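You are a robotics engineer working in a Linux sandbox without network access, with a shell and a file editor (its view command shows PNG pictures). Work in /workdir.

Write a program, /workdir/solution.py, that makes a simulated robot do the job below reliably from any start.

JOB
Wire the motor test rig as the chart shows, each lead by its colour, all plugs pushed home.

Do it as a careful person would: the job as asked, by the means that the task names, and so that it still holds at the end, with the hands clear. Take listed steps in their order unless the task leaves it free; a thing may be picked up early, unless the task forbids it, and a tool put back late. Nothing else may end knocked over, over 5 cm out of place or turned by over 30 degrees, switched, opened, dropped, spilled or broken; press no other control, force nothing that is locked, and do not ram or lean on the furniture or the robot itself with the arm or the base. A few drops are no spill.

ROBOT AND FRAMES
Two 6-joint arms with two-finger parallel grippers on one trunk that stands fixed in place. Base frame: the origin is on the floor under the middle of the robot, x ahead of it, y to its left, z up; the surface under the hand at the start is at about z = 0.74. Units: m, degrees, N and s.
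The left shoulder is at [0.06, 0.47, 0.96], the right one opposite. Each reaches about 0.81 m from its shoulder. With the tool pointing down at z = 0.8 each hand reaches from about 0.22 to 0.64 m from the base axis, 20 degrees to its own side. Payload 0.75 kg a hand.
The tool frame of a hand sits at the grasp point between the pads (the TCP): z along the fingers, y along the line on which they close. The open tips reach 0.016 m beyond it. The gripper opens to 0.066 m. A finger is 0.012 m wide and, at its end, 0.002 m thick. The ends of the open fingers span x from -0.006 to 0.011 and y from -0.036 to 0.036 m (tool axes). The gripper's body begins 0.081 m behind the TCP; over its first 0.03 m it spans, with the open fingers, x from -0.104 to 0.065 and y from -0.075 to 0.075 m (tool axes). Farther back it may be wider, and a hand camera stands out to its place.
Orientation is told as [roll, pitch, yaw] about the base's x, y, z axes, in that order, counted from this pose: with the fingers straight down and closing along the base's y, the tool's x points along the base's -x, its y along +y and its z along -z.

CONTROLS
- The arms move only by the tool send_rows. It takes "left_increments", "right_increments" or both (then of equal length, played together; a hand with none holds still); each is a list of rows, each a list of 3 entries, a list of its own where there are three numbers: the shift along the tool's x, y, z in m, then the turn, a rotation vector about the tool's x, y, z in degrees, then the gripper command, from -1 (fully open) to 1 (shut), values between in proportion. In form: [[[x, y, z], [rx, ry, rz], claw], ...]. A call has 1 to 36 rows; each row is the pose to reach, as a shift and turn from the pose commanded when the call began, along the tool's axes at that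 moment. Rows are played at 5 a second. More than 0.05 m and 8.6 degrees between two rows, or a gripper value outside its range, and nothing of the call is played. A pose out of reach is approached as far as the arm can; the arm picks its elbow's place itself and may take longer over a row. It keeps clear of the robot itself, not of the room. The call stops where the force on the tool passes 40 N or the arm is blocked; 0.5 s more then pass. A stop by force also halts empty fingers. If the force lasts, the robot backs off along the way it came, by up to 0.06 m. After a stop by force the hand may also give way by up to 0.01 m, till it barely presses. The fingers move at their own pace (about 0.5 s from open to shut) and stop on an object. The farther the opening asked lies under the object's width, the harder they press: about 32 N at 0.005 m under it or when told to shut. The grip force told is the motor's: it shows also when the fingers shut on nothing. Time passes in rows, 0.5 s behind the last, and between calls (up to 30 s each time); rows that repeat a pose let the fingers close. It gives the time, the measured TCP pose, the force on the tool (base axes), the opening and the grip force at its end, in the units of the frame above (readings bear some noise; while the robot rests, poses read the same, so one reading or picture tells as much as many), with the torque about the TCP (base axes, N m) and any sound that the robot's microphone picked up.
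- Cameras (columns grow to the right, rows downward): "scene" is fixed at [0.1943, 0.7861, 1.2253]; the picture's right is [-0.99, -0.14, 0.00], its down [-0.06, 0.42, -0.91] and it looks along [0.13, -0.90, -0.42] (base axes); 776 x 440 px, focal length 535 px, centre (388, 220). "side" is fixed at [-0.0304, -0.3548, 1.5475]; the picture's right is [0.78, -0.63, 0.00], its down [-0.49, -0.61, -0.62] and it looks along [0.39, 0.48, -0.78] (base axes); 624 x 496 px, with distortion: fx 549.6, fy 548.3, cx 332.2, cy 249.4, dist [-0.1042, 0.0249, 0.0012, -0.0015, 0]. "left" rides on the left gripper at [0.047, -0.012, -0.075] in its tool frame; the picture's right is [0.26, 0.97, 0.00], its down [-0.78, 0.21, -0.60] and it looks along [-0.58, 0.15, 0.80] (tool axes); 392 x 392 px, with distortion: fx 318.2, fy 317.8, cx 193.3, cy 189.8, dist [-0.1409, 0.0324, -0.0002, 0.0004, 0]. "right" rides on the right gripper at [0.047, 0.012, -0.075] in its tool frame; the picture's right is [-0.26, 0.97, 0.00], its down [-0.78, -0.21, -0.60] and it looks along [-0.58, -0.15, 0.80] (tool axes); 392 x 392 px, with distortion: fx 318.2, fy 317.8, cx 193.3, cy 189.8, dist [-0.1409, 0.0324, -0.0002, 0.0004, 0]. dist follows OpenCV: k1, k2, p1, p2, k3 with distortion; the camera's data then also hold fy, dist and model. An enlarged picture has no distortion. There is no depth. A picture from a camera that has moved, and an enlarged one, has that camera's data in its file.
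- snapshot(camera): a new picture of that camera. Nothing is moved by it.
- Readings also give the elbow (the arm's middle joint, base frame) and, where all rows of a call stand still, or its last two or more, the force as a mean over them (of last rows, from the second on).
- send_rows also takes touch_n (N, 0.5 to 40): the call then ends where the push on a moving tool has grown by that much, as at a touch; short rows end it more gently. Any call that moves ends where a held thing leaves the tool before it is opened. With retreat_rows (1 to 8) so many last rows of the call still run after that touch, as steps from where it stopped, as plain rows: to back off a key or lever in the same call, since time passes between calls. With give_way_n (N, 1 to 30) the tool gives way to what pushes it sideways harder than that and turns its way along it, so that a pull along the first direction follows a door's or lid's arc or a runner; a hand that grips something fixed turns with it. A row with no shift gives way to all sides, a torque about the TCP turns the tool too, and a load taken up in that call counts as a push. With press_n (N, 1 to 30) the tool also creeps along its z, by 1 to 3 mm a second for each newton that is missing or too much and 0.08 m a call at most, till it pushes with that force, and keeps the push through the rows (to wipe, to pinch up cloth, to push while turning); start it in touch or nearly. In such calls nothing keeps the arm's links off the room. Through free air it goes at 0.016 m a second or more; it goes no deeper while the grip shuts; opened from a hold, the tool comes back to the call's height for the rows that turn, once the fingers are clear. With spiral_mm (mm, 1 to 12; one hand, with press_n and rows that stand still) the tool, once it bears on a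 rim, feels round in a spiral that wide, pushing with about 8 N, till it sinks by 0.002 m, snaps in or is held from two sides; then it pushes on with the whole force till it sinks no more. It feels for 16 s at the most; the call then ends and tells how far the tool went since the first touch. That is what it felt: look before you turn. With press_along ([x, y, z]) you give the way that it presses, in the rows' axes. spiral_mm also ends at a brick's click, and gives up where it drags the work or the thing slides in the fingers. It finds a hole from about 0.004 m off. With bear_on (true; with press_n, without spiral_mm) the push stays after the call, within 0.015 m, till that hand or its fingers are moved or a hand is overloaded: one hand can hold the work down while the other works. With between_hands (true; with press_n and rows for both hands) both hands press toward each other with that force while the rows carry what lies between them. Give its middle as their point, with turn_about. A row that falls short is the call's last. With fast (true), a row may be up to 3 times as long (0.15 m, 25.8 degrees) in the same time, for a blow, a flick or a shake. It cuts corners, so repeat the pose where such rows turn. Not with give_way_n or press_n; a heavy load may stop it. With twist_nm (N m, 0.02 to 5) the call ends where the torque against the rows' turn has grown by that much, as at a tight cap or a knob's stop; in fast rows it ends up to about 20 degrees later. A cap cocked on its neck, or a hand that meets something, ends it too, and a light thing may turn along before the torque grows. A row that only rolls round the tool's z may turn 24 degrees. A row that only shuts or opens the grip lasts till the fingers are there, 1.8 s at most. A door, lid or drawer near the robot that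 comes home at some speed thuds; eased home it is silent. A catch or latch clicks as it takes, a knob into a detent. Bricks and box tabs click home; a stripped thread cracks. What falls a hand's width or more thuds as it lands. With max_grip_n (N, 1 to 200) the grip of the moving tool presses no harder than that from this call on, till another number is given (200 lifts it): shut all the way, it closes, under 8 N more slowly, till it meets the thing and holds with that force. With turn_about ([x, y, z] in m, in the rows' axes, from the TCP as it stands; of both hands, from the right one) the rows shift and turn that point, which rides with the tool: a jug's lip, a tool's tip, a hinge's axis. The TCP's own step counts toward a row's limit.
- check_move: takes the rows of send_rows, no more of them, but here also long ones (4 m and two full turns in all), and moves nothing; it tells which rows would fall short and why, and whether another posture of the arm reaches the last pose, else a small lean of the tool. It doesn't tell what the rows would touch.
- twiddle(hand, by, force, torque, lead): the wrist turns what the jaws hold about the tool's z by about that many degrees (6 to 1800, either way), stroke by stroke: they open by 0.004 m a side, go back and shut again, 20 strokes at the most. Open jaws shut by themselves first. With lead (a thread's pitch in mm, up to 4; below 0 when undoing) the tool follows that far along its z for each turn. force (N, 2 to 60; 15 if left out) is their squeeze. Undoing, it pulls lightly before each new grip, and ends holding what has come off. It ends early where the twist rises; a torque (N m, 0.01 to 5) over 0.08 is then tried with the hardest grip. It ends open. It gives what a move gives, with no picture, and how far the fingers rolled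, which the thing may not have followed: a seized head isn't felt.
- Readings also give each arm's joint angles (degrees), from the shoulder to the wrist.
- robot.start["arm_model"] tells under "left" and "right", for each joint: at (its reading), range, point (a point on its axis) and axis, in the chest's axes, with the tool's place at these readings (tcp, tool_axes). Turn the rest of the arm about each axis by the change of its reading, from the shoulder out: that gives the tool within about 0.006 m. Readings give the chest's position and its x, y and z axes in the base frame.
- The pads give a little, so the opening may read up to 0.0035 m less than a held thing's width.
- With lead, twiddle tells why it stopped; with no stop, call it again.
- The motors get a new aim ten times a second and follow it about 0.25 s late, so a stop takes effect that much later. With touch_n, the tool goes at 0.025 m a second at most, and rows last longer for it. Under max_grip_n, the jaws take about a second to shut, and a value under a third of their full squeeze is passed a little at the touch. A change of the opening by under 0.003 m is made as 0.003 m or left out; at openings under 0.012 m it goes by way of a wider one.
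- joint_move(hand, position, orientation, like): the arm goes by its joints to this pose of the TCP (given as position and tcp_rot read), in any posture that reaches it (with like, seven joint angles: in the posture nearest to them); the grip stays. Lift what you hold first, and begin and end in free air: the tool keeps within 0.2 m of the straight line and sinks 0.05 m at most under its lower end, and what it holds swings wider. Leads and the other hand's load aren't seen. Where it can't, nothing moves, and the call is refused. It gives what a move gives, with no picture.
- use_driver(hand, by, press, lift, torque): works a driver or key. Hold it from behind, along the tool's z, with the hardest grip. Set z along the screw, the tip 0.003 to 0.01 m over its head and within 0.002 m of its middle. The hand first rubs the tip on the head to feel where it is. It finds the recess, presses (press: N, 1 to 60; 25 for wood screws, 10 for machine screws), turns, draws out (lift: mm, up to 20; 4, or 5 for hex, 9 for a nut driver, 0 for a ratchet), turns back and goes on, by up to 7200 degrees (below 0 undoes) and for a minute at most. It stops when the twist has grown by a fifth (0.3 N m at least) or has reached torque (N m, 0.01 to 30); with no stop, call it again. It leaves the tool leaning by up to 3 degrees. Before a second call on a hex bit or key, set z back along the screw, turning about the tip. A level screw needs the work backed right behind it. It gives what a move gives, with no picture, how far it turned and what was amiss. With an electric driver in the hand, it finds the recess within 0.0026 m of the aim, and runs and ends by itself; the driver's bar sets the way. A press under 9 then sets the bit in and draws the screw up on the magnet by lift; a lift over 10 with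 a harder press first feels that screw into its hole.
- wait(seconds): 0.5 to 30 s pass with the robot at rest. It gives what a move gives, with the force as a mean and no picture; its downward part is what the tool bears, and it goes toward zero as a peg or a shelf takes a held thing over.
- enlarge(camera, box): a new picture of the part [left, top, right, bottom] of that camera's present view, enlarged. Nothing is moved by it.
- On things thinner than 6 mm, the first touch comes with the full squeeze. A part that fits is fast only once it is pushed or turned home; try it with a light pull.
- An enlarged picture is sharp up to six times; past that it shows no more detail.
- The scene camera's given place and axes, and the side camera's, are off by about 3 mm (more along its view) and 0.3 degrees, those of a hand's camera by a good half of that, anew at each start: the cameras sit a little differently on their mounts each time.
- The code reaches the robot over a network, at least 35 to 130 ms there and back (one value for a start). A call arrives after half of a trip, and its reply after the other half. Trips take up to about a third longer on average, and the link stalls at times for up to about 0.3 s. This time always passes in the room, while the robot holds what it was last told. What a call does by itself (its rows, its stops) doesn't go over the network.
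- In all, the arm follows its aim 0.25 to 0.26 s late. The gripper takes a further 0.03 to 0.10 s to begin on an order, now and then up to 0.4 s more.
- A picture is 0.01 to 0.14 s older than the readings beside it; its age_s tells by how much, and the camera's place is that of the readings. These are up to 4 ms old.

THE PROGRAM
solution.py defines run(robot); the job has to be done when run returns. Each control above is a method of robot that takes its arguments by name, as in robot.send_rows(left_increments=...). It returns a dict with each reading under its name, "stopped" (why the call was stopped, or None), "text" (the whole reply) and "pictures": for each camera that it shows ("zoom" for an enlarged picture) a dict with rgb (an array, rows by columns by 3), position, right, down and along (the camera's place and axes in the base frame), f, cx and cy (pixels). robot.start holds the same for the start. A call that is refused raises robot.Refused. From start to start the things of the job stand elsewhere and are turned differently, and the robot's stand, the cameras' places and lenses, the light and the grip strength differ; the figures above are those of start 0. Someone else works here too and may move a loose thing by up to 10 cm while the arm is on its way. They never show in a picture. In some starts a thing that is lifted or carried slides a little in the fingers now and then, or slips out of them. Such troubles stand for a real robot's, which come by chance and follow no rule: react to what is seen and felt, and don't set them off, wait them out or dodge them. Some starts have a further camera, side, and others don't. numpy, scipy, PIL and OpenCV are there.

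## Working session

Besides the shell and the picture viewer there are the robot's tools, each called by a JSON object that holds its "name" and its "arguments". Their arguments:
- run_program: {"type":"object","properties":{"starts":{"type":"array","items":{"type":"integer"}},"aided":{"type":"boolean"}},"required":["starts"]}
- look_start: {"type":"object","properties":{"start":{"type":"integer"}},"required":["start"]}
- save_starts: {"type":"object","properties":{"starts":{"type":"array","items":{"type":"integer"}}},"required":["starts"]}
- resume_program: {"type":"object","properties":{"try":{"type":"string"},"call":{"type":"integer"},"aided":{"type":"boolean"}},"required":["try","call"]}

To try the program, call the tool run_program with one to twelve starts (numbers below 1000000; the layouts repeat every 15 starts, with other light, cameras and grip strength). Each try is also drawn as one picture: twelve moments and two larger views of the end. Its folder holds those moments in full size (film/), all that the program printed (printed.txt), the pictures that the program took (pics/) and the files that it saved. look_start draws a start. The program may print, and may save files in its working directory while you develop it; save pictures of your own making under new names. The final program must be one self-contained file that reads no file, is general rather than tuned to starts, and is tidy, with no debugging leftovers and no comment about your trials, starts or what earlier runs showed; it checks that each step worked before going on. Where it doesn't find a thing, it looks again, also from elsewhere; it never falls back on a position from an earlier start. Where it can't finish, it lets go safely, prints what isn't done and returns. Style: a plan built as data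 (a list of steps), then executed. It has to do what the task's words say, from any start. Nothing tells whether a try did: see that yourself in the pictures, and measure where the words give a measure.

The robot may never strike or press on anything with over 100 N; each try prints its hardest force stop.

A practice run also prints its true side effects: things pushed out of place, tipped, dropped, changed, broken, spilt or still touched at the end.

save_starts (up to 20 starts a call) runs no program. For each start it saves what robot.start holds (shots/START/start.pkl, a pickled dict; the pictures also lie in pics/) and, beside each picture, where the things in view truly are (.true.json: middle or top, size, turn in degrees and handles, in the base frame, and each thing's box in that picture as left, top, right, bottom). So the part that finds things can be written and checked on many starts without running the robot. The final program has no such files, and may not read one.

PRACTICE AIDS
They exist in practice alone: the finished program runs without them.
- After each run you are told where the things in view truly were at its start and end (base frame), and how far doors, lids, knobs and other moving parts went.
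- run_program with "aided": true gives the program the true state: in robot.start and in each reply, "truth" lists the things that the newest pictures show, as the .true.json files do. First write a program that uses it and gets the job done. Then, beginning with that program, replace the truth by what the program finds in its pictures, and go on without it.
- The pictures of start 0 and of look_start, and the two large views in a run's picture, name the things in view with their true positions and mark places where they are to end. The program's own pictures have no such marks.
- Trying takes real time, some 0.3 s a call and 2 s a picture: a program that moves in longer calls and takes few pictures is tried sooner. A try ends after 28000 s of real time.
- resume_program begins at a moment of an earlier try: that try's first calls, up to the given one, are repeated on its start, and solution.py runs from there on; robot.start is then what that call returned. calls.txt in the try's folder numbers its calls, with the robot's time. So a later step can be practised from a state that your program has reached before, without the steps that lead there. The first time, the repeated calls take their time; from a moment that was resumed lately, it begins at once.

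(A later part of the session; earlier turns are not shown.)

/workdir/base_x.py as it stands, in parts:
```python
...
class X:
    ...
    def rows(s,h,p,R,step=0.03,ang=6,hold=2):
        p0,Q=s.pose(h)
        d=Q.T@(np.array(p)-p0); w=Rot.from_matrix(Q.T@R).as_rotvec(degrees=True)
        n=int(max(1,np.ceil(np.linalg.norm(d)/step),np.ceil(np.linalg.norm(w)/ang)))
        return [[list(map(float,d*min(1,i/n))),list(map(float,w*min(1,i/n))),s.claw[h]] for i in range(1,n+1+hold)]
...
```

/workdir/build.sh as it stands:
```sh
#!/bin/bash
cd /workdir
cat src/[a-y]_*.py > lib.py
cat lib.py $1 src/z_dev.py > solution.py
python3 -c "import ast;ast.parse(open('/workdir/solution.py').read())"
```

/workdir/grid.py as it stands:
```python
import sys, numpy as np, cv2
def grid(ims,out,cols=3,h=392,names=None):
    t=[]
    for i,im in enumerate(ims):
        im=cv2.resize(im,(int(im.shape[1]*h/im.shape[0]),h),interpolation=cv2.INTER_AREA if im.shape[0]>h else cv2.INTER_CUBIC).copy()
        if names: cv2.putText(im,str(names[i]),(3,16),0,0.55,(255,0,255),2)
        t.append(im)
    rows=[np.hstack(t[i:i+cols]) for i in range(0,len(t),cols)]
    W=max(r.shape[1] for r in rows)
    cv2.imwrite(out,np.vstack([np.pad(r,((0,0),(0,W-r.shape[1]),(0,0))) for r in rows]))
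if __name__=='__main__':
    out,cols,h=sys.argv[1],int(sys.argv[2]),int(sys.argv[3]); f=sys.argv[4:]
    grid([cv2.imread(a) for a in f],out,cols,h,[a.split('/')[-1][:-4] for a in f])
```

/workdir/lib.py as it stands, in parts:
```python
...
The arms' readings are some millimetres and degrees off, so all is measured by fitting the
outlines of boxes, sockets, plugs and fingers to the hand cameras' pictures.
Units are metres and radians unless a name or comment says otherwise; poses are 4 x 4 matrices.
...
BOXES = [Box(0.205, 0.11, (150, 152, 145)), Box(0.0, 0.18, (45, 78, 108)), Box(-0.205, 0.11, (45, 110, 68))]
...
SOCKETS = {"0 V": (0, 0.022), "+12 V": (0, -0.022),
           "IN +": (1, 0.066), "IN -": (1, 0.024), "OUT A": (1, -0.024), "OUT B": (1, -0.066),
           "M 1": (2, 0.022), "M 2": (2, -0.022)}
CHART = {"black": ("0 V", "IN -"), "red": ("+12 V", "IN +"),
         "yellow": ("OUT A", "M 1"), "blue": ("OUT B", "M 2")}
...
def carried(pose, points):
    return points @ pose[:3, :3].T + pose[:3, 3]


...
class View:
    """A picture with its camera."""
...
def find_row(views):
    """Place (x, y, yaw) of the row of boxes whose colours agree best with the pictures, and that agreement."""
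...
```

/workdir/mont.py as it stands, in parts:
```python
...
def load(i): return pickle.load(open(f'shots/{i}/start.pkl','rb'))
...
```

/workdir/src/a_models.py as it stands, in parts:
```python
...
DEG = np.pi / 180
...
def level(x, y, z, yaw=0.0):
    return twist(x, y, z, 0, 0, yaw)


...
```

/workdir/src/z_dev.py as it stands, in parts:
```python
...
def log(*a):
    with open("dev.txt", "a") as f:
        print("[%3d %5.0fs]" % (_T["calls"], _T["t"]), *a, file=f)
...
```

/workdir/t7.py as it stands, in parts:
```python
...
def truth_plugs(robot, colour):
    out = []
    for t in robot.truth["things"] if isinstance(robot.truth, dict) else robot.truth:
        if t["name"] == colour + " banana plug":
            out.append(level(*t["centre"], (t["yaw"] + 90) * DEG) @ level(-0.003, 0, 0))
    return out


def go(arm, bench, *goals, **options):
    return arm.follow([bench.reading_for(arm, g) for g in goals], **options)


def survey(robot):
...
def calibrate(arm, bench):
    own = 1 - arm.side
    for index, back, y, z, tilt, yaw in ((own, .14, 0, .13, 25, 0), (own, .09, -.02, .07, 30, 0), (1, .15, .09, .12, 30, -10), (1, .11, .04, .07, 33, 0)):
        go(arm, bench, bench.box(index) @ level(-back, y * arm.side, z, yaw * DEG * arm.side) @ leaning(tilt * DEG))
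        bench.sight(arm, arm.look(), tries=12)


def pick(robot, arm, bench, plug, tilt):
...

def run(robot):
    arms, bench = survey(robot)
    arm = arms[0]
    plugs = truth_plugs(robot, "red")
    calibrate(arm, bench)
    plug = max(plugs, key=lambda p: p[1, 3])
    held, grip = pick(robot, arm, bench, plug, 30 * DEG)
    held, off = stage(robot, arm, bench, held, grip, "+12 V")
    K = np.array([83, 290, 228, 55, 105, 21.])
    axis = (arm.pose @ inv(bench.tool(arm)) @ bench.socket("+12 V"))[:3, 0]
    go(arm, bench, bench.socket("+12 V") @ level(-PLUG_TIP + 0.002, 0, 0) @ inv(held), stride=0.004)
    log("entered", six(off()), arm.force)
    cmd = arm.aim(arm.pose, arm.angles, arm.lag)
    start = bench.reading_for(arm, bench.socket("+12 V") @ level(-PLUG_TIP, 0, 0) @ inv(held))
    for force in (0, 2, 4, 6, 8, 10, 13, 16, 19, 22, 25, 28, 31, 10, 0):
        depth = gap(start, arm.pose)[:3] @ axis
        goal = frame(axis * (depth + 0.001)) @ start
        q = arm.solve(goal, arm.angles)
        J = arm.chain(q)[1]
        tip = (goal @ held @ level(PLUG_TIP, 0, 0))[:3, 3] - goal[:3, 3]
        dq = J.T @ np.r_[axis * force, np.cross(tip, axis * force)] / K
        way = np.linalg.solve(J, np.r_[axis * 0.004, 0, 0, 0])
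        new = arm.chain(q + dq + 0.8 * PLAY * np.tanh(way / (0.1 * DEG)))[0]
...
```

{"name": "run_program", "arguments": {"starts": [0], "aided": true}}

```text
start 0: the program ran to its end; ended at 61 s after 67 calls; force stops 0; side effects: none; picture: runs/010_start0/film.png
truly, at the start (base frame, m): black test lead middle [0.238, 0.041, 0.743]; black banana plug middle [0.322, 0.092, 0.746], turned -74.0 degrees; black banana plug middle [0.337, 0.042, 0.746], turned -74.0 degrees; red test lead middle [0.239, 0.265, 0.743]; red banana plug middle [0.337, 0.282, 0.746], turned -95.0 degrees; red banana plug middle [0.332, 0.23, 0.746], turned -95.0 degrees; yellow test lead middle [0.268, -0.193, 0.743]; yellow banana plug middle [0.351, -0.138, 0.746], turned -72.0 degrees; yellow banana plug middle [0.367, -0.187, 0.746], turned -72.0 degrees; blue test lead middle [0.29, -0.096, 0.743]; blue banana plug middle [0.36, -0.026, 0.746], turned -61.0 degrees; blue banana plug middle [0.386, -0.072, 0.746], turned -61.0 degrees; wiring chart middle [0.668, 0.005, 0.873], turned -90.0 degrees; blue resistor block middle [0.362, -0.448, 0.765], turned -90.0 degrees; transistor block middle [0.432, -0.448, 0.766], turned -90.0 degrees
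truly, at the end (base frame, m): black test lead middle [0.238, 0.041, 0.743]; black banana plug middle [0.322, 0.092, 0.746], turned -74.0 degrees; black banana plug middle [0.337, 0.042, 0.746], turned -74.0 degrees; red test lead middle [0.351, 0.21, 0.752]; red banana plug middle [0.45, 0.223, 0.774], turned -90.0 degrees; red banana plug middle [0.436, 0.215, 0.746], turned -69.0 degrees; yellow test lead middle [0.268, -0.193, 0.743]; yellow banana plug middle [0.351, -0.138, 0.746], turned -72.0 degrees; yellow banana plug middle [0.367, -0.187, 0.746], turned -72.0 degrees; blue test lead middle [0.29, -0.096, 0.743]; blue banana plug middle [0.36, -0.026, 0.746], turned -61.0 degrees; blue banana plug middle [0.386, -0.072, 0.746], turned -61.0 degrees; blue resistor block middle [0.362, -0.448, 0.765], turned -90.0 degrees; capacitor block middle [0.362, -0.5, 0.766], turned -90.0 degrees; transistor block middle [0.432, -0.448, 0.766], turned -90.0 degrees; block holder middle [0.397, -0.5, 0.748], turned -90.0 degrees
```

```bash
cd /workdir/runs/010_start0 && grep -v "fit 0[01]" dev.txt | cut -c1-200; python3 ../../grid.py ../../v/a.png 6 300 $(ls fits/*box.jpg | tail -3) $(ls pics/*zoom.png | tail -15)
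```

```text
[ 17    19s] plug moved by [-3.1 -1.9 -2.5] mm [ 0.4 -1.  -0.4] deg z 4.5 sd [1.1 0.1 1. ] mm [1.3 0.8 0.3] deg
[ 18    22s]   off [ 1.1 -2.8  0.8] mm [-0.2 -0.1 -0.1] deg force [-2.3  0.9  1.9]
[ 20    22s]    fit 020_016_plug 0.93 of 133 [77 14 33]/[85 14 34]
[ 20    22s] plug moved by [0.9 0.2 0.3] mm [-0.5 -1.   0. ] deg z 4.6 sd [0.9 0.2 0.7] mm [1.1 0.6 0.3] deg
[ 21    23s]   off [ 1.8 -3.5  1.4] mm [-0.5 -0.  -0.3] deg force [0.  1.8 1.2]
[ 22    25s] width 0.011 force [-1.13  0.74  1.45]
[ 24    26s]    fit 024_017_plug 0.85 of 97 [48  7 27]/[52 14 31]
[ 24    26s]    fit 024_018_plug 0.85 of 97 [48  7 27]/[52 14 31]
[ 24    26s]    fit 024_019_plug 0.86 of 97 [48  7 28]/[52 14 31]
[ 24    26s] held [-2.8  0.4 -1.3] mm [-0.2 -1.5  0.7] deg sd [0.8 0.2 0.6] mm [1.1 0.6 0.4] deg expected [-3.   2.7 -1.4] mm [ 0.7  0.2 -0.6] deg
[ 26    29s]    fit 026_020_box 0.97 of 35 
[ 26    29s] whole off [-30.1  -1.5  -1.8] mm [ 0.1  0.1 -0.4] deg
[ 27    29s]    fit 027_021_plug 0.87 of 108 [50 13 31]/[54 14 40]
[ 27    29s] held [-2.7  0.5 -1.3] mm [-0.2 -1.6  0.7] deg
[ 27    29s]    fit 027_022_box 0.79 of 33 
[ 27    29s] zoom off [-29.7  -1.7  -1.7] mm [ 0.1 -0.  -0.4] deg force [-1.2  1.4  1.4]
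[ 29    30s]    fit 029_023_box 0.88 of 42 
[ 29    30s] whole off [-12.5  -0.1  -0.7] mm [0.2 0.2 0.2] deg
[ 30    30s]    fit 030_024_plug 0.92 of 108 [50 14 35]/[54 14 40]
[ 30    30s] held [-2.4  0.5 -1.4] mm [-0.1 -1.8  0.6] deg
[ 30    30s]    fit 030_025_box 0.77 of 30 
[ 30    30s] zoom off [-12.2  -0.4  -0.8] mm [0.2 0.  0.1] deg force [-1.7  1.2  0.4]
[ 32    32s]    fit 032_026_box 0.91 of 55 
[ 32    32s] whole off [-4.4 -1.  -0.4] mm [0.  0.1 0. ] deg
[ 33    32s]    fit 033_027_plug 0.85 of 108 [46 13 33]/[54 14 40]
[ 33    32s] held [-2.2  0.6 -1.6] mm [-0.1 -2.   0.4] deg
[ 33    32s]    fit 033_028_box 0.81 of 37 
[ 33    32s] zoom off [-4.2 -1.3 -0.6] mm [ 0.1 -0.1 -0.1] deg force [-1.8  0.5  0.1]
[ 34    34s] entered [ 2.3 -1.2 -0.1] mm [-0.1  0.2 -0. ] deg [-2.   0.9  0.7]
[ 35    36s] push 0 [ 2.8 -1.2 -1. ] mm [-0.1  0.3 -0. ] deg [-2.8, 2.7, 0.8] [0.01, 0.02, 0.03] cmd [ 2.4  1.6 -1.3] mm [ 0.2 -0.1  0.2] deg
[ 37    37s] push 2 [ 4.4 -0.5 -1.2] mm [ 0.   0.5 -0.2] deg [-3.4, 1.3, -0.8] [0.02, 0.04, 0.0] cmd [ 4.  2. -0.] mm [-0.  -0.5  0.6] deg
[ 39    39s] push 4 [ 6.2 -0.6 -1.5] mm [ 0.1  0.3 -0.1] deg [-5.7, 2.0, 0.1] [0.0, 0.03, -0.02] cmd [6.7 3.5 1.8] mm [-0.2 -0.6  0.7] deg
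[ 41    41s] push 6 [ 7.4 -0.4 -1.4] mm [ 0.   0.2 -0.3] deg [-8.3, 1.5, 1.1] [-0.02, 0.13, 0.02] cmd [9.9 4.5 3.1] mm [-0.2 -0.7  1.1] deg
[ 43    42s] push 8 [10.2 -0.6 -1.3] mm [ 0.1  0.1 -0.6] deg [-6.3, -0.7, -4.5] [0.0, 0.26, -0.03] cmd [10.9  5.9  4.4] mm [-0.4 -0.8  1.6] deg
[ 45    44s] push 10 [12.2 -0.3 -1.3] mm [ 0.2  0.1 -0.2] deg [-11.3, -0.4, -2.5] [-0.05, 0.16, -0.05] cmd [14.4  7.3  5.8] mm [-0.5 -1.1  1.5] deg
[ 47    46s] push 13 [13.  -0.3 -1.4] mm [ 0.2  0.2 -0.3] deg [-15.6, 2.2, -0.1] [0.01, 0.19, 0.02] cmd [19.6  9.4  7.8] mm [-0.6 -1.5  1.8] deg
[ 49    47s] push 16 [13.4 -0.5 -1.6] mm [ 0.4  0.6 -0.4] deg [-20.0, 4.4, 0.9] [0.0, 0.16, 0.03] cmd [23.9 11.8  9.9] mm [-0.9 -2.2  2.2] deg
[ 51    49s] push 19 [13.5 -0.4 -1.5] mm [ 0.4  0.6 -0.4] deg [-22.3, 3.6, 1.9] [0.11, 0.19, 0.05] cmd [28.4 14.  11.8] mm [-1.1 -2.6  2.5] deg
[ 53    50s] TEXT ['heard: snap']
[ 53    50s] push 22 [17.8 -0.4 -1.3] mm [ 0.2  0.1 -0.3] deg [-20.6, 0.6, -2.7] [-0.01, 0.23, 0.04] cmd [28.2 16.3 14. ] mm [-1.  -2.5  2.7] deg
[ 55    52s] push 25 [18.  -0.3 -1.5] mm [ 0.3  0.5 -0.3] deg [-28.2, 2.8, 0.5] [0.06, 0.21, 0.07] cmd [36.1 18.9 16.3] mm [-1.2 -3.2  3. ] deg
[ 57    54s] push 28 [18.1 -0.2 -1.4] mm [ 0.3  0.6 -0.4] deg [-31.3, 3.5, 1.3] [0.1, 0.21, 0.14] cmd [40.3 21.2 18.3] mm [-1.3 -3.7  3.4] deg
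[ 59    55s] push 31 [18.2 -0.2 -1.6] mm [ 0.1  0.6 -0.1] deg [-35.8, 4.7, 2.3] [0.08, 0.33, 0.11] cmd [44.2 23.9 20.7] mm [-1.2 -4.1  3.5] deg
[ 61    57s] push 10 [18.  -0.2 -1.7] mm [0.3 0.4 0.2] deg [-16.4, 2.1, 1.8] [0.04, 0.09, 0.06] cmd [16.8  7.5  6.2] mm [-0.6 -1.3  1. ] deg
[ 63    59s] push 0 [17.9 -0.6 -1.9] mm [0.3 0.5 0.1] deg [-6.7, 2.5, 5.5] [0.12, -0.11, 0.11] cmd [ 2.9  0.8 -0.5] mm [-0.2 -0.2  0.1] deg
[ 65    60s] opened [19.1 -1.6 -1.5] mm [ 0.1  0.4 -0. ] deg [-2.51  1.19  1.35]
[ 67    61s] socket [0.4587 0.222  0.773 ] [array([0.447, 0.223, 0.774]), array([0.4332, 0.2139, 0.746 ])]
```

View /workdir/v/a.png

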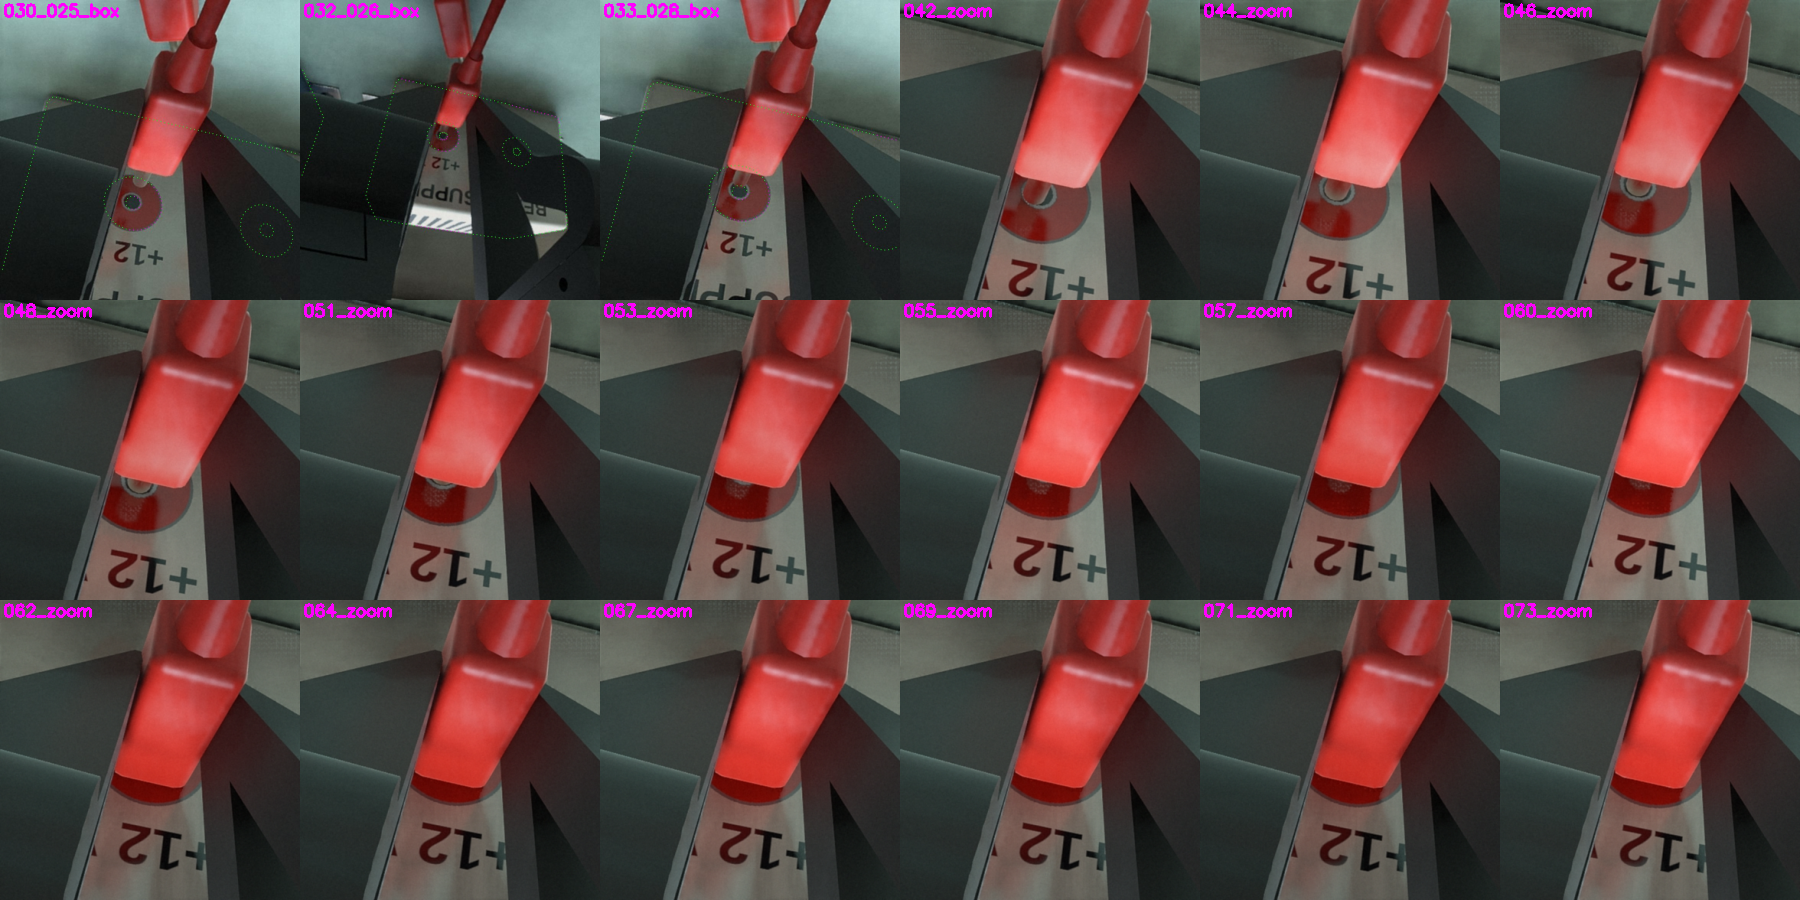

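```bash
cd /workdir && python3 - <<'EOF'
s=open('t6.py').read()
i=s.index('def run(robot)')
s=s[:i]+'''def run(robot):
    arms, bench = survey(robot)
    arm = arms[0]
    plugs = truth_plugs(robot, "red")
    calibrate(arm, bench)
    plug = max(plugs, key=lambda p: p[1, 3])
    held, grip = pick(robot, arm, bench, plug, 30 * DEG)
    def show(tag):
        robot.enlarge(camera="scene", box=[230, 240, 560, 440])
        log(tag, [(t["centre"], t["yaw"] + 90, t["tilt"]) for t in robot.truth if t["name"] == "red banana plug"], [t["centre"] for t in robot.truth if t["name"] == "red test lead"])
    show("lifted")
    for x, y, z, yaw in ((.335, .33, .035, 0), (.335, .38, .035, 0), (.38, .38, .035, 0), (.38, .33, .035, 0), (.38, .33, .07, 0), (.38, .33, .11, 0), (.38, .33, .15, 0), (.38, .33, .2, 0), (.38, .33, .25, 0), (.38, .33, .15, 0), (.38, .33, .08, 0), (.38, .33, .035, 0)):
        go(arm, bench, level(x, y, bench.table + z, yaw * DEG) @ inv(held), stride=0.01)
        show((x, y, z, yaw))
'''
open('t7.py','w').write(s)
EOF
./build.sh t7.py
```

```text
(no output)
```

{"name": "run_program", "arguments": {"starts": [0], "aided": true}}

```text
start 0: the program ran to its end; ended at 53 s after 49 calls; force stops 0; side effects: rig red lead a is still touched; picture: runs/011_start0/film.png
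truly, at the start (base frame, m): black test lead middle [0.238, 0.041, 0.743]; black banana plug middle [0.322, 0.092, 0.746], turned -74.0 degrees; black banana plug middle [0.337, 0.042, 0.746], turned -74.0 degrees; red test lead middle [0.239, 0.265, 0.743]; red banana plug middle [0.337, 0.282, 0.746], turned -95.0 degrees; red banana plug middle [0.332, 0.23, 0.746], turned -95.0 degrees; yellow test lead middle [0.268, -0.193, 0.743]; yellow banana plug middle [0.351, -0.138, 0.746], turned -72.0 degrees; yellow banana plug middle [0.367, -0.187, 0.746], turned -72.0 degrees; blue test lead middle [0.29, -0.096, 0.743]; blue banana plug middle [0.36, -0.026, 0.746], turned -61.0 degrees; blue banana plug middle [0.386, -0.072, 0.746], turned -61.0 degrees; wiring chart middle [0.668, 0.005, 0.873], turned -90.0 degrees; blue resistor block middle [0.362, -0.448, 0.765], turned -90.0 degrees; transistor block middle [0.432, -0.448, 0.766], turned -90.0 degrees
truly, at the end (base frame, m): black test lead middle [0.238, 0.041, 0.743]; black banana plug middle [0.322, 0.092, 0.746], turned -74.0 degrees; black banana plug middle [0.337, 0.042, 0.746], turned -74.0 degrees; red test lead middle [0.295, 0.315, 0.751]; red banana plug middle [0.385, 0.331, 0.776], turned -90.0 degrees; red banana plug middle [0.318, 0.401, 0.746], turned -4.0 degrees; yellow test lead middle [0.268, -0.193, 0.743]; yellow banana plug middle [0.351, -0.138, 0.746], turned -72.0 degrees; yellow banana plug middle [0.367, -0.187, 0.746], turned -72.0 degrees; blue test lead middle [0.29, -0.096, 0.743]; blue banana plug middle [0.36, -0.026, 0.746], turned -61.0 degrees; blue banana plug middle [0.386, -0.072, 0.746], turned -61.0 degrees; blue resistor block middle [0.362, -0.448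, 0.765], turned -90.0 degrees; capacitor block middle [0.362, -0.5, 0.766], turned -90.0 degrees; transistor block middle [0.432, -0.448, 0.766], turned -90.0 degrees; block holder middle [0.397, -0.5, 0.748], turned -90.0 degrees
```

```bash
cd /workdir/runs/011_start0 && grep -v "fit 0" dev.txt | cut -c1-200; python3 ../../grid.py ../../v/a.png 4 280 $(ls pics/*zoom.png | tail -13)
```

```text
[ 17    20s] plug moved by [-3.5 -3.4 -2.4] mm [ 0.1 -0.8 -0.8] deg z 4.7 sd [1.1 0.2 1.1] mm [1.3 0.8 0.3] deg
[ 18    22s]   off [ 0.5 -3.5  0.8] mm [-0.4 -0.1 -0.3] deg force [-2.   0.5  1.7]
[ 20    22s] plug moved by [1.5 1.  0.4] mm [-0.6 -1.   0.1] deg z 4.7 sd [0.8 0.2 0.7] mm [1.1 0.6 0.3] deg
[ 21    23s]   off [ 0.9 -2.5  0.6] mm [-0.6  0.   0.2] deg force [-5.1  3.3  7.4]
[ 22    25s] width 0.0108 force [-2.65  2.74  5.22]
[ 24    27s] held [-1.7  0.4  0.1] mm [-0.2 -1.1 -0.2] deg sd [0.8 0.2 0.5] mm [1.2 0.6 0.3] deg expected [-3.   0.1 -0.4] mm [ 0.2  0.4 -0.4] deg
[ 25    27s] lifted [([0.341, 0.278, 0.785], -5.0, 91), ([0.332, 0.23, 0.746], -5.0, 90)] [[0.243, 0.266, 0.754]]
[ 27    29s] (0.335, 0.33, 0.035, 0) [([0.338, 0.329, 0.777], 0.0, 89), ([0.333, 0.23, 0.746], -14.0, 90)] [[0.243, 0.29, 0.752]]
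[ 29    31s] (0.335, 0.38, 0.035, 0) [([0.337, 0.381, 0.778], 1.0, 89), ([0.332, 0.233, 0.746], -31.0, 90)] [[0.248, 0.323, 0.753]]
[ 31    33s] (0.38, 0.38, 0.035, 0) [([0.388, 0.381, 0.778], 0.0, 89), ([0.332, 0.235, 0.746], -44.0, 90)] [[0.279, 0.341, 0.753]]
[ 33    35s] (0.38, 0.33, 0.035, 0) [([0.385, 0.332, 0.776], 1.0, 89), ([0.332, 0.235, 0.746], -45.0, 90)] [[0.278, 0.324, 0.753]]
[ 35    37s] (0.38, 0.33, 0.07, 0) [([0.385, 0.332, 0.812], 0.0, 89), ([0.331, 0.234, 0.747], -43.0, 90)] [[0.281, 0.325, 0.768]]
[ 37    39s] (0.38, 0.33, 0.11, 0) [([0.384, 0.332, 0.851], 0.0, 89), ([0.327, 0.228, 0.748], -48.0, 90)] [[0.284, 0.326, 0.79]]
[ 39    41s] (0.38, 0.33, 0.15, 0) [([0.383, 0.332, 0.89], 0.0, 88), ([0.327, 0.226, 0.748], 216.0, 81)] [[0.29, 0.326, 0.815]]
[ 41    43s] (0.38, 0.33, 0.2, 0) [([0.383, 0.335, 0.941], 0.0, 88), ([0.33, 0.227, 0.751], 247.0, 70)] [[0.297, 0.322, 0.849]]
[ 43    45s] (0.38, 0.33, 0.25, 0) [([0.383, 0.334, 0.992], 0.0, 89), ([0.327, 0.238, 0.759], 218.0, 49)] [[0.306, 0.32, 0.887]]
[ 45    48s] (0.38, 0.33, 0.15, 0) [([0.384, 0.334, 0.889], 1.0, 88), ([0.32, 0.398, 0.749], -16.0, 74)] [[0.286, 0.326, 0.828]]
[ 47    51s] (0.38, 0.33, 0.08, 0) [([0.384, 0.334, 0.82], 0.0, 89), ([0.32, 0.396, 0.746], 71.0, 90)] [[0.287, 0.317, 0.783]]
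[ 49    53s] (0.38, 0.33, 0.035, 0) [([0.385, 0.331, 0.776], 0.0, 89), ([0.318, 0.401, 0.746], 86.0, 90)] [[0.295, 0.315, 0.751]]
```

View /workdir/v/a.png

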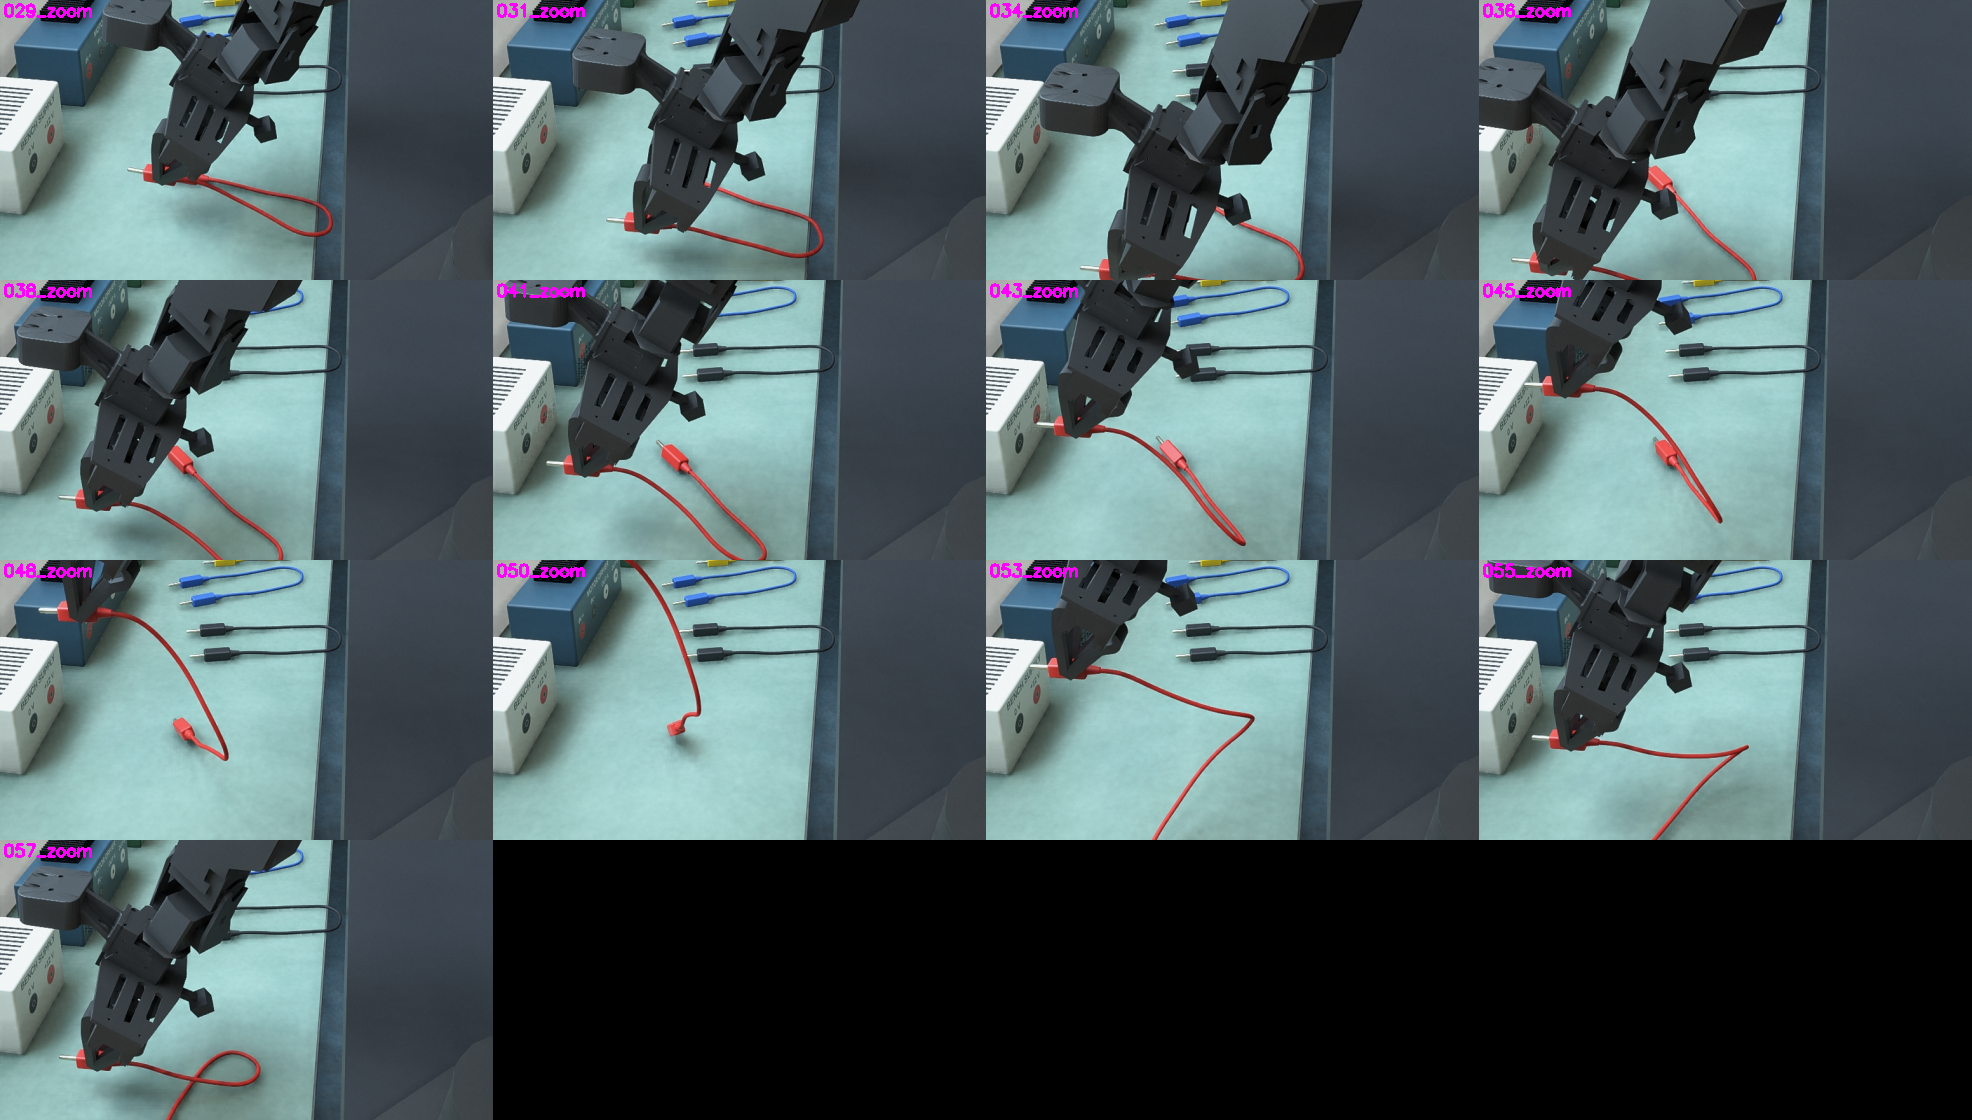

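```bash
cd /workdir && cat > lay.py <<'EOF'
from lib import *
import pickle,json,glob
from grid import grid
COL={'red':(40,40,220),'black':(20,20,20),'blue':(220,80,30),'yellow':(0,190,220)}
def draw(row,things,name,scale=750):
    im=np.full((int(.42*scale),int(.85*scale),3),235,np.uint8)
    T=inv(level(row[0],row[1],0,row[2]))
    def px(p): q=carried(T,np.r_[p[:2],0]); return (int((.425-q[1])*scale),int((.08-q[0])*scale))
    def pr(x,y): return (int((.425-y)*scale),int((.08-x)*scale))
    for b in BOXES: cv2.rectangle(im,pr(0,b.along_row-b.width/2),pr(.075,b.along_row+b.width/2),b.rgb[::-1],-1)
    for c,(a,b) in CHART.items():
        ys=[BOXES[SOCKETS[s][0]].along_row+SOCKETS[s][1] for s in (a,b)]
        d=np.sqrt(.125**2-((ys[0]-ys[1])/2)**2)
        cv2.polylines(im,[np.array([pr(0,ys[0]),pr(-.05,ys[0]),pr(-.05-d,np.mean(ys)),pr(-.05,ys[1]),pr(0,ys[1])])],False,tuple(int(.35*v+.65*235) for v in COL[c]),1)
    for t in things:
        c=t['name'].split()[0]
        if 'banana' in t['name']:
            P=level(*t['centre'],(t['yaw']+90)*DEG)
            cv2.line(im,px(carried(P,np.array([-.018,0,0]))),px(carried(P,np.array([.012,0,0]))),COL[c],7)
            cv2.line(im,px(carried(P,np.array([-.14,0,0]))),px(carried(P,np.array([.028,0,0]))),COL[c],2)
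    cv2.putText(im,'%s x%.3f y%.3f'%(name,row[0],row[1]),(4,im.shape[0]-6),0,.55,(0,0,0),1)
    cv2.rectangle(im,(0,0),im.shape[1::-1],(0,0,0),1)
    return im
if __name__=='__main__':
    ims=[];rows={}
    for s in range(15):
        st=pickle.load(open(f'shots/{s}/start.pkl','rb'))
        row,sc=find_row([View(st['pictures'][c]) for c in ('scene','side') if c in st['pictures']])
        things={}
        for f in glob.glob(f'shots/{s}/pics/*.true.json'):
            for t in json.load(open(f))['things']: things[(t['name'],tuple(t['centre']))]=t
        rows[s]=(row,list(things.values()))
        ims.append(draw((row[0],row[1],0),things.values(),s))
    pickle.dump(rows,open('rows.pkl','wb'))
    grid(ims,'v/a.png',3,ims[0].shape[0])
EOF
python3 lay.py
```

```text
(no output)
```

View /workdir/v/a.png

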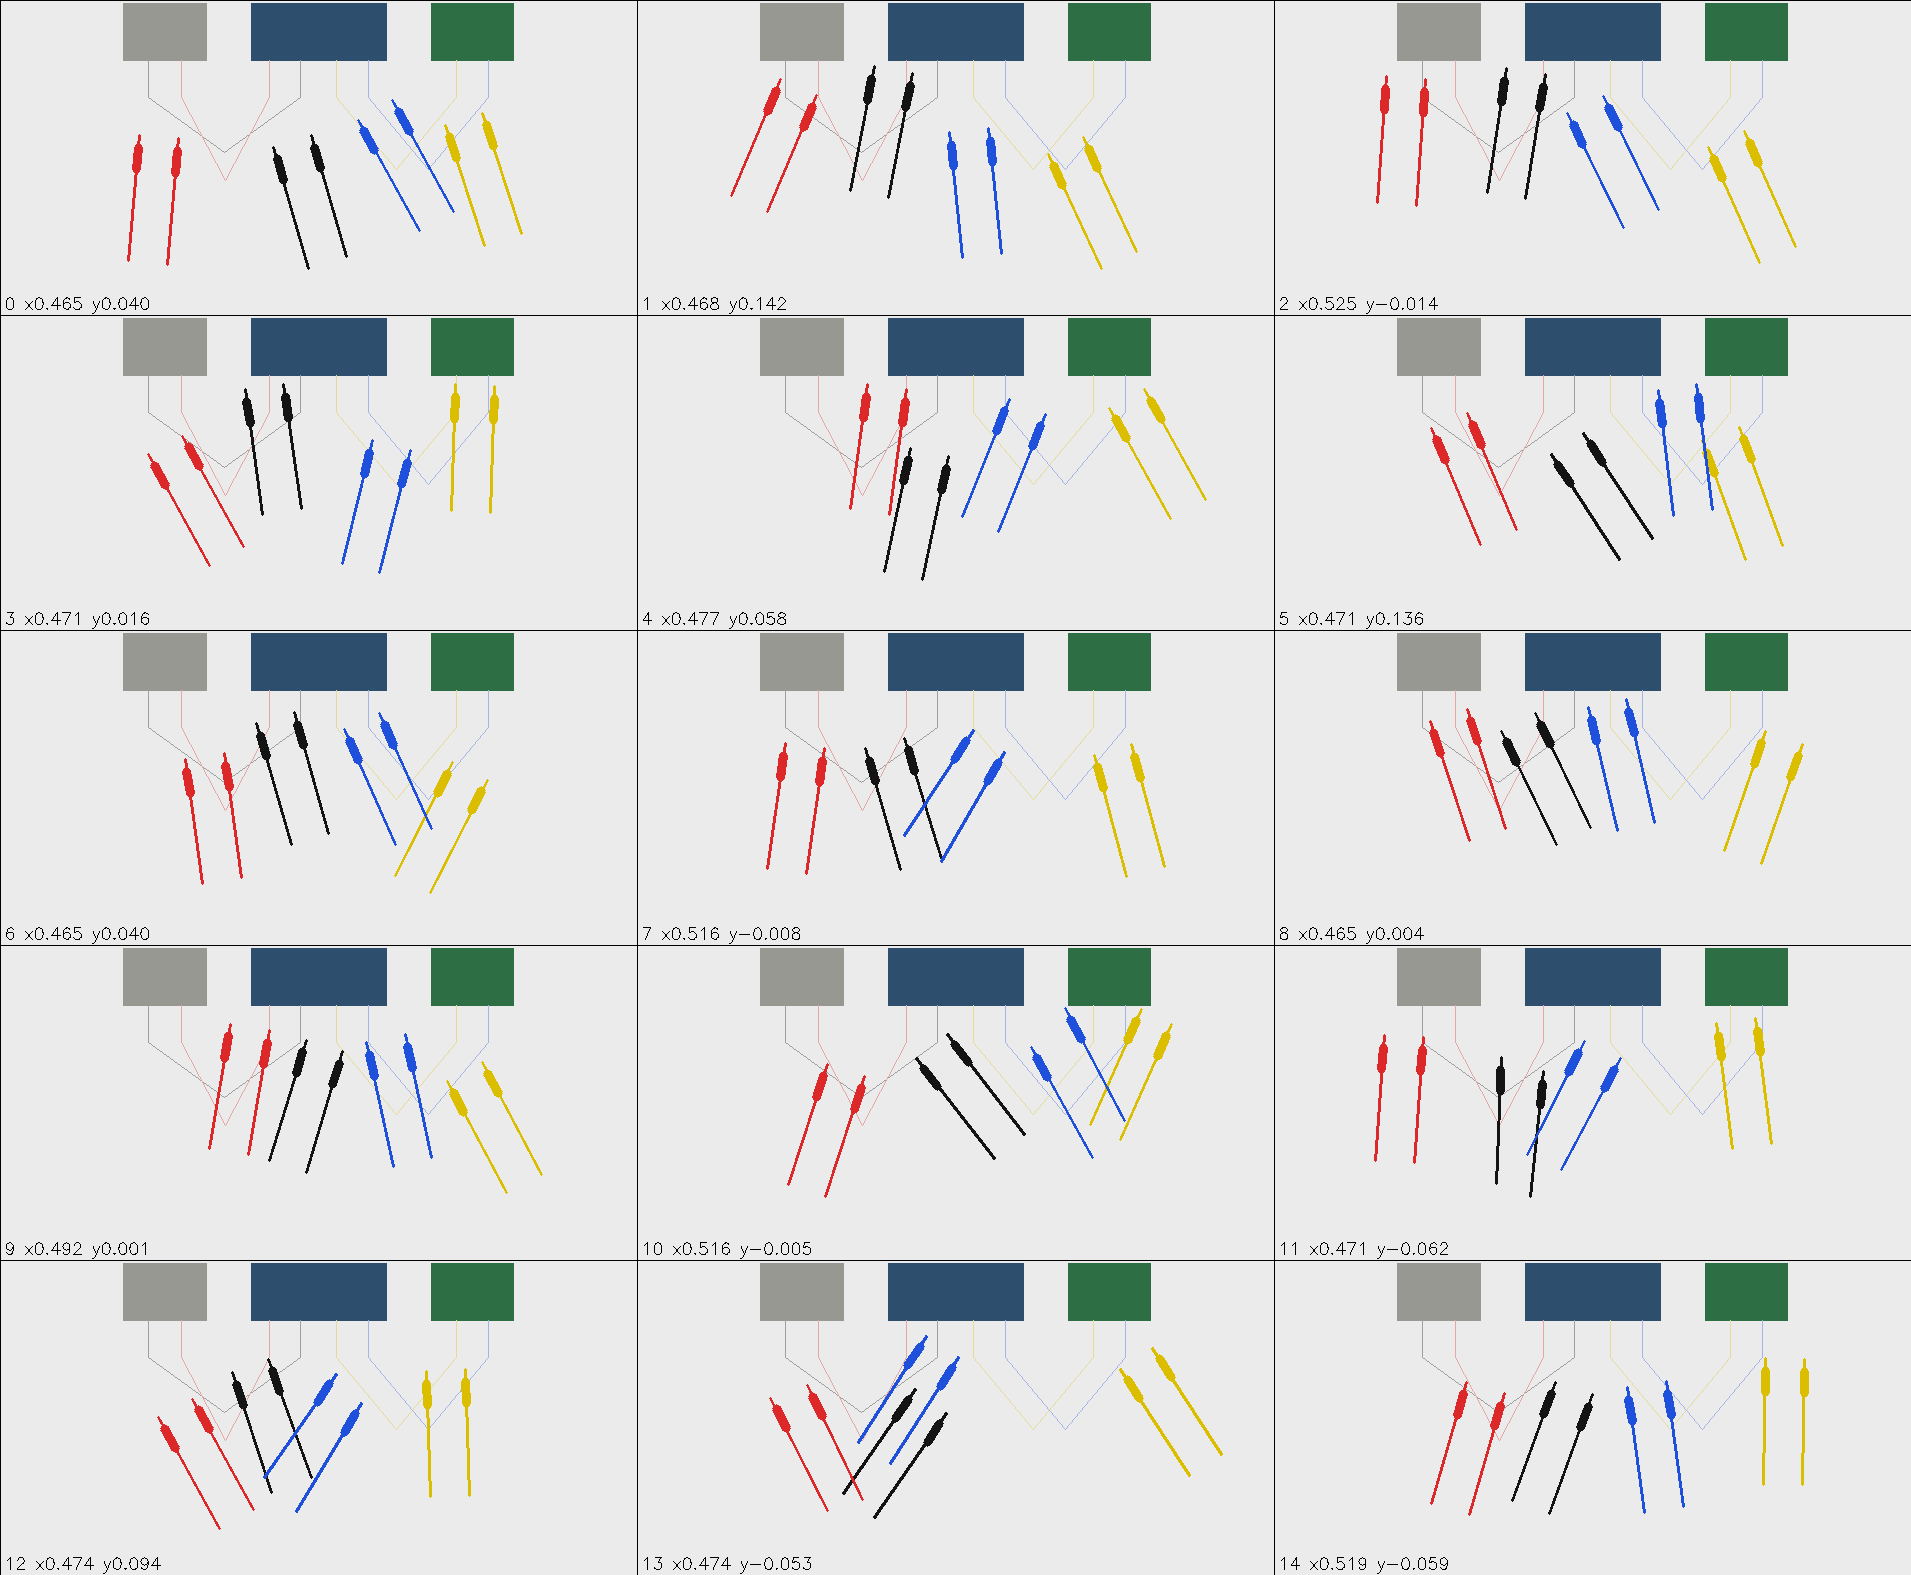

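```bash
cd /workdir && python3 -c "
import numpy as np,cv2
from grid import grid
ims=[];n=[]
for s in (1,2,13):
    for f in ('left_22','left_8','right_8','right_22'):
        ims.append(np.load(f'runs/006_start{s}/top_{f}.npz')['rgb'][::-1,::-1,::-1].copy()); n.append(f'{s} {f}')
grid(ims,'v/a.png',4,392,n)"
```

```text
(no output)
```

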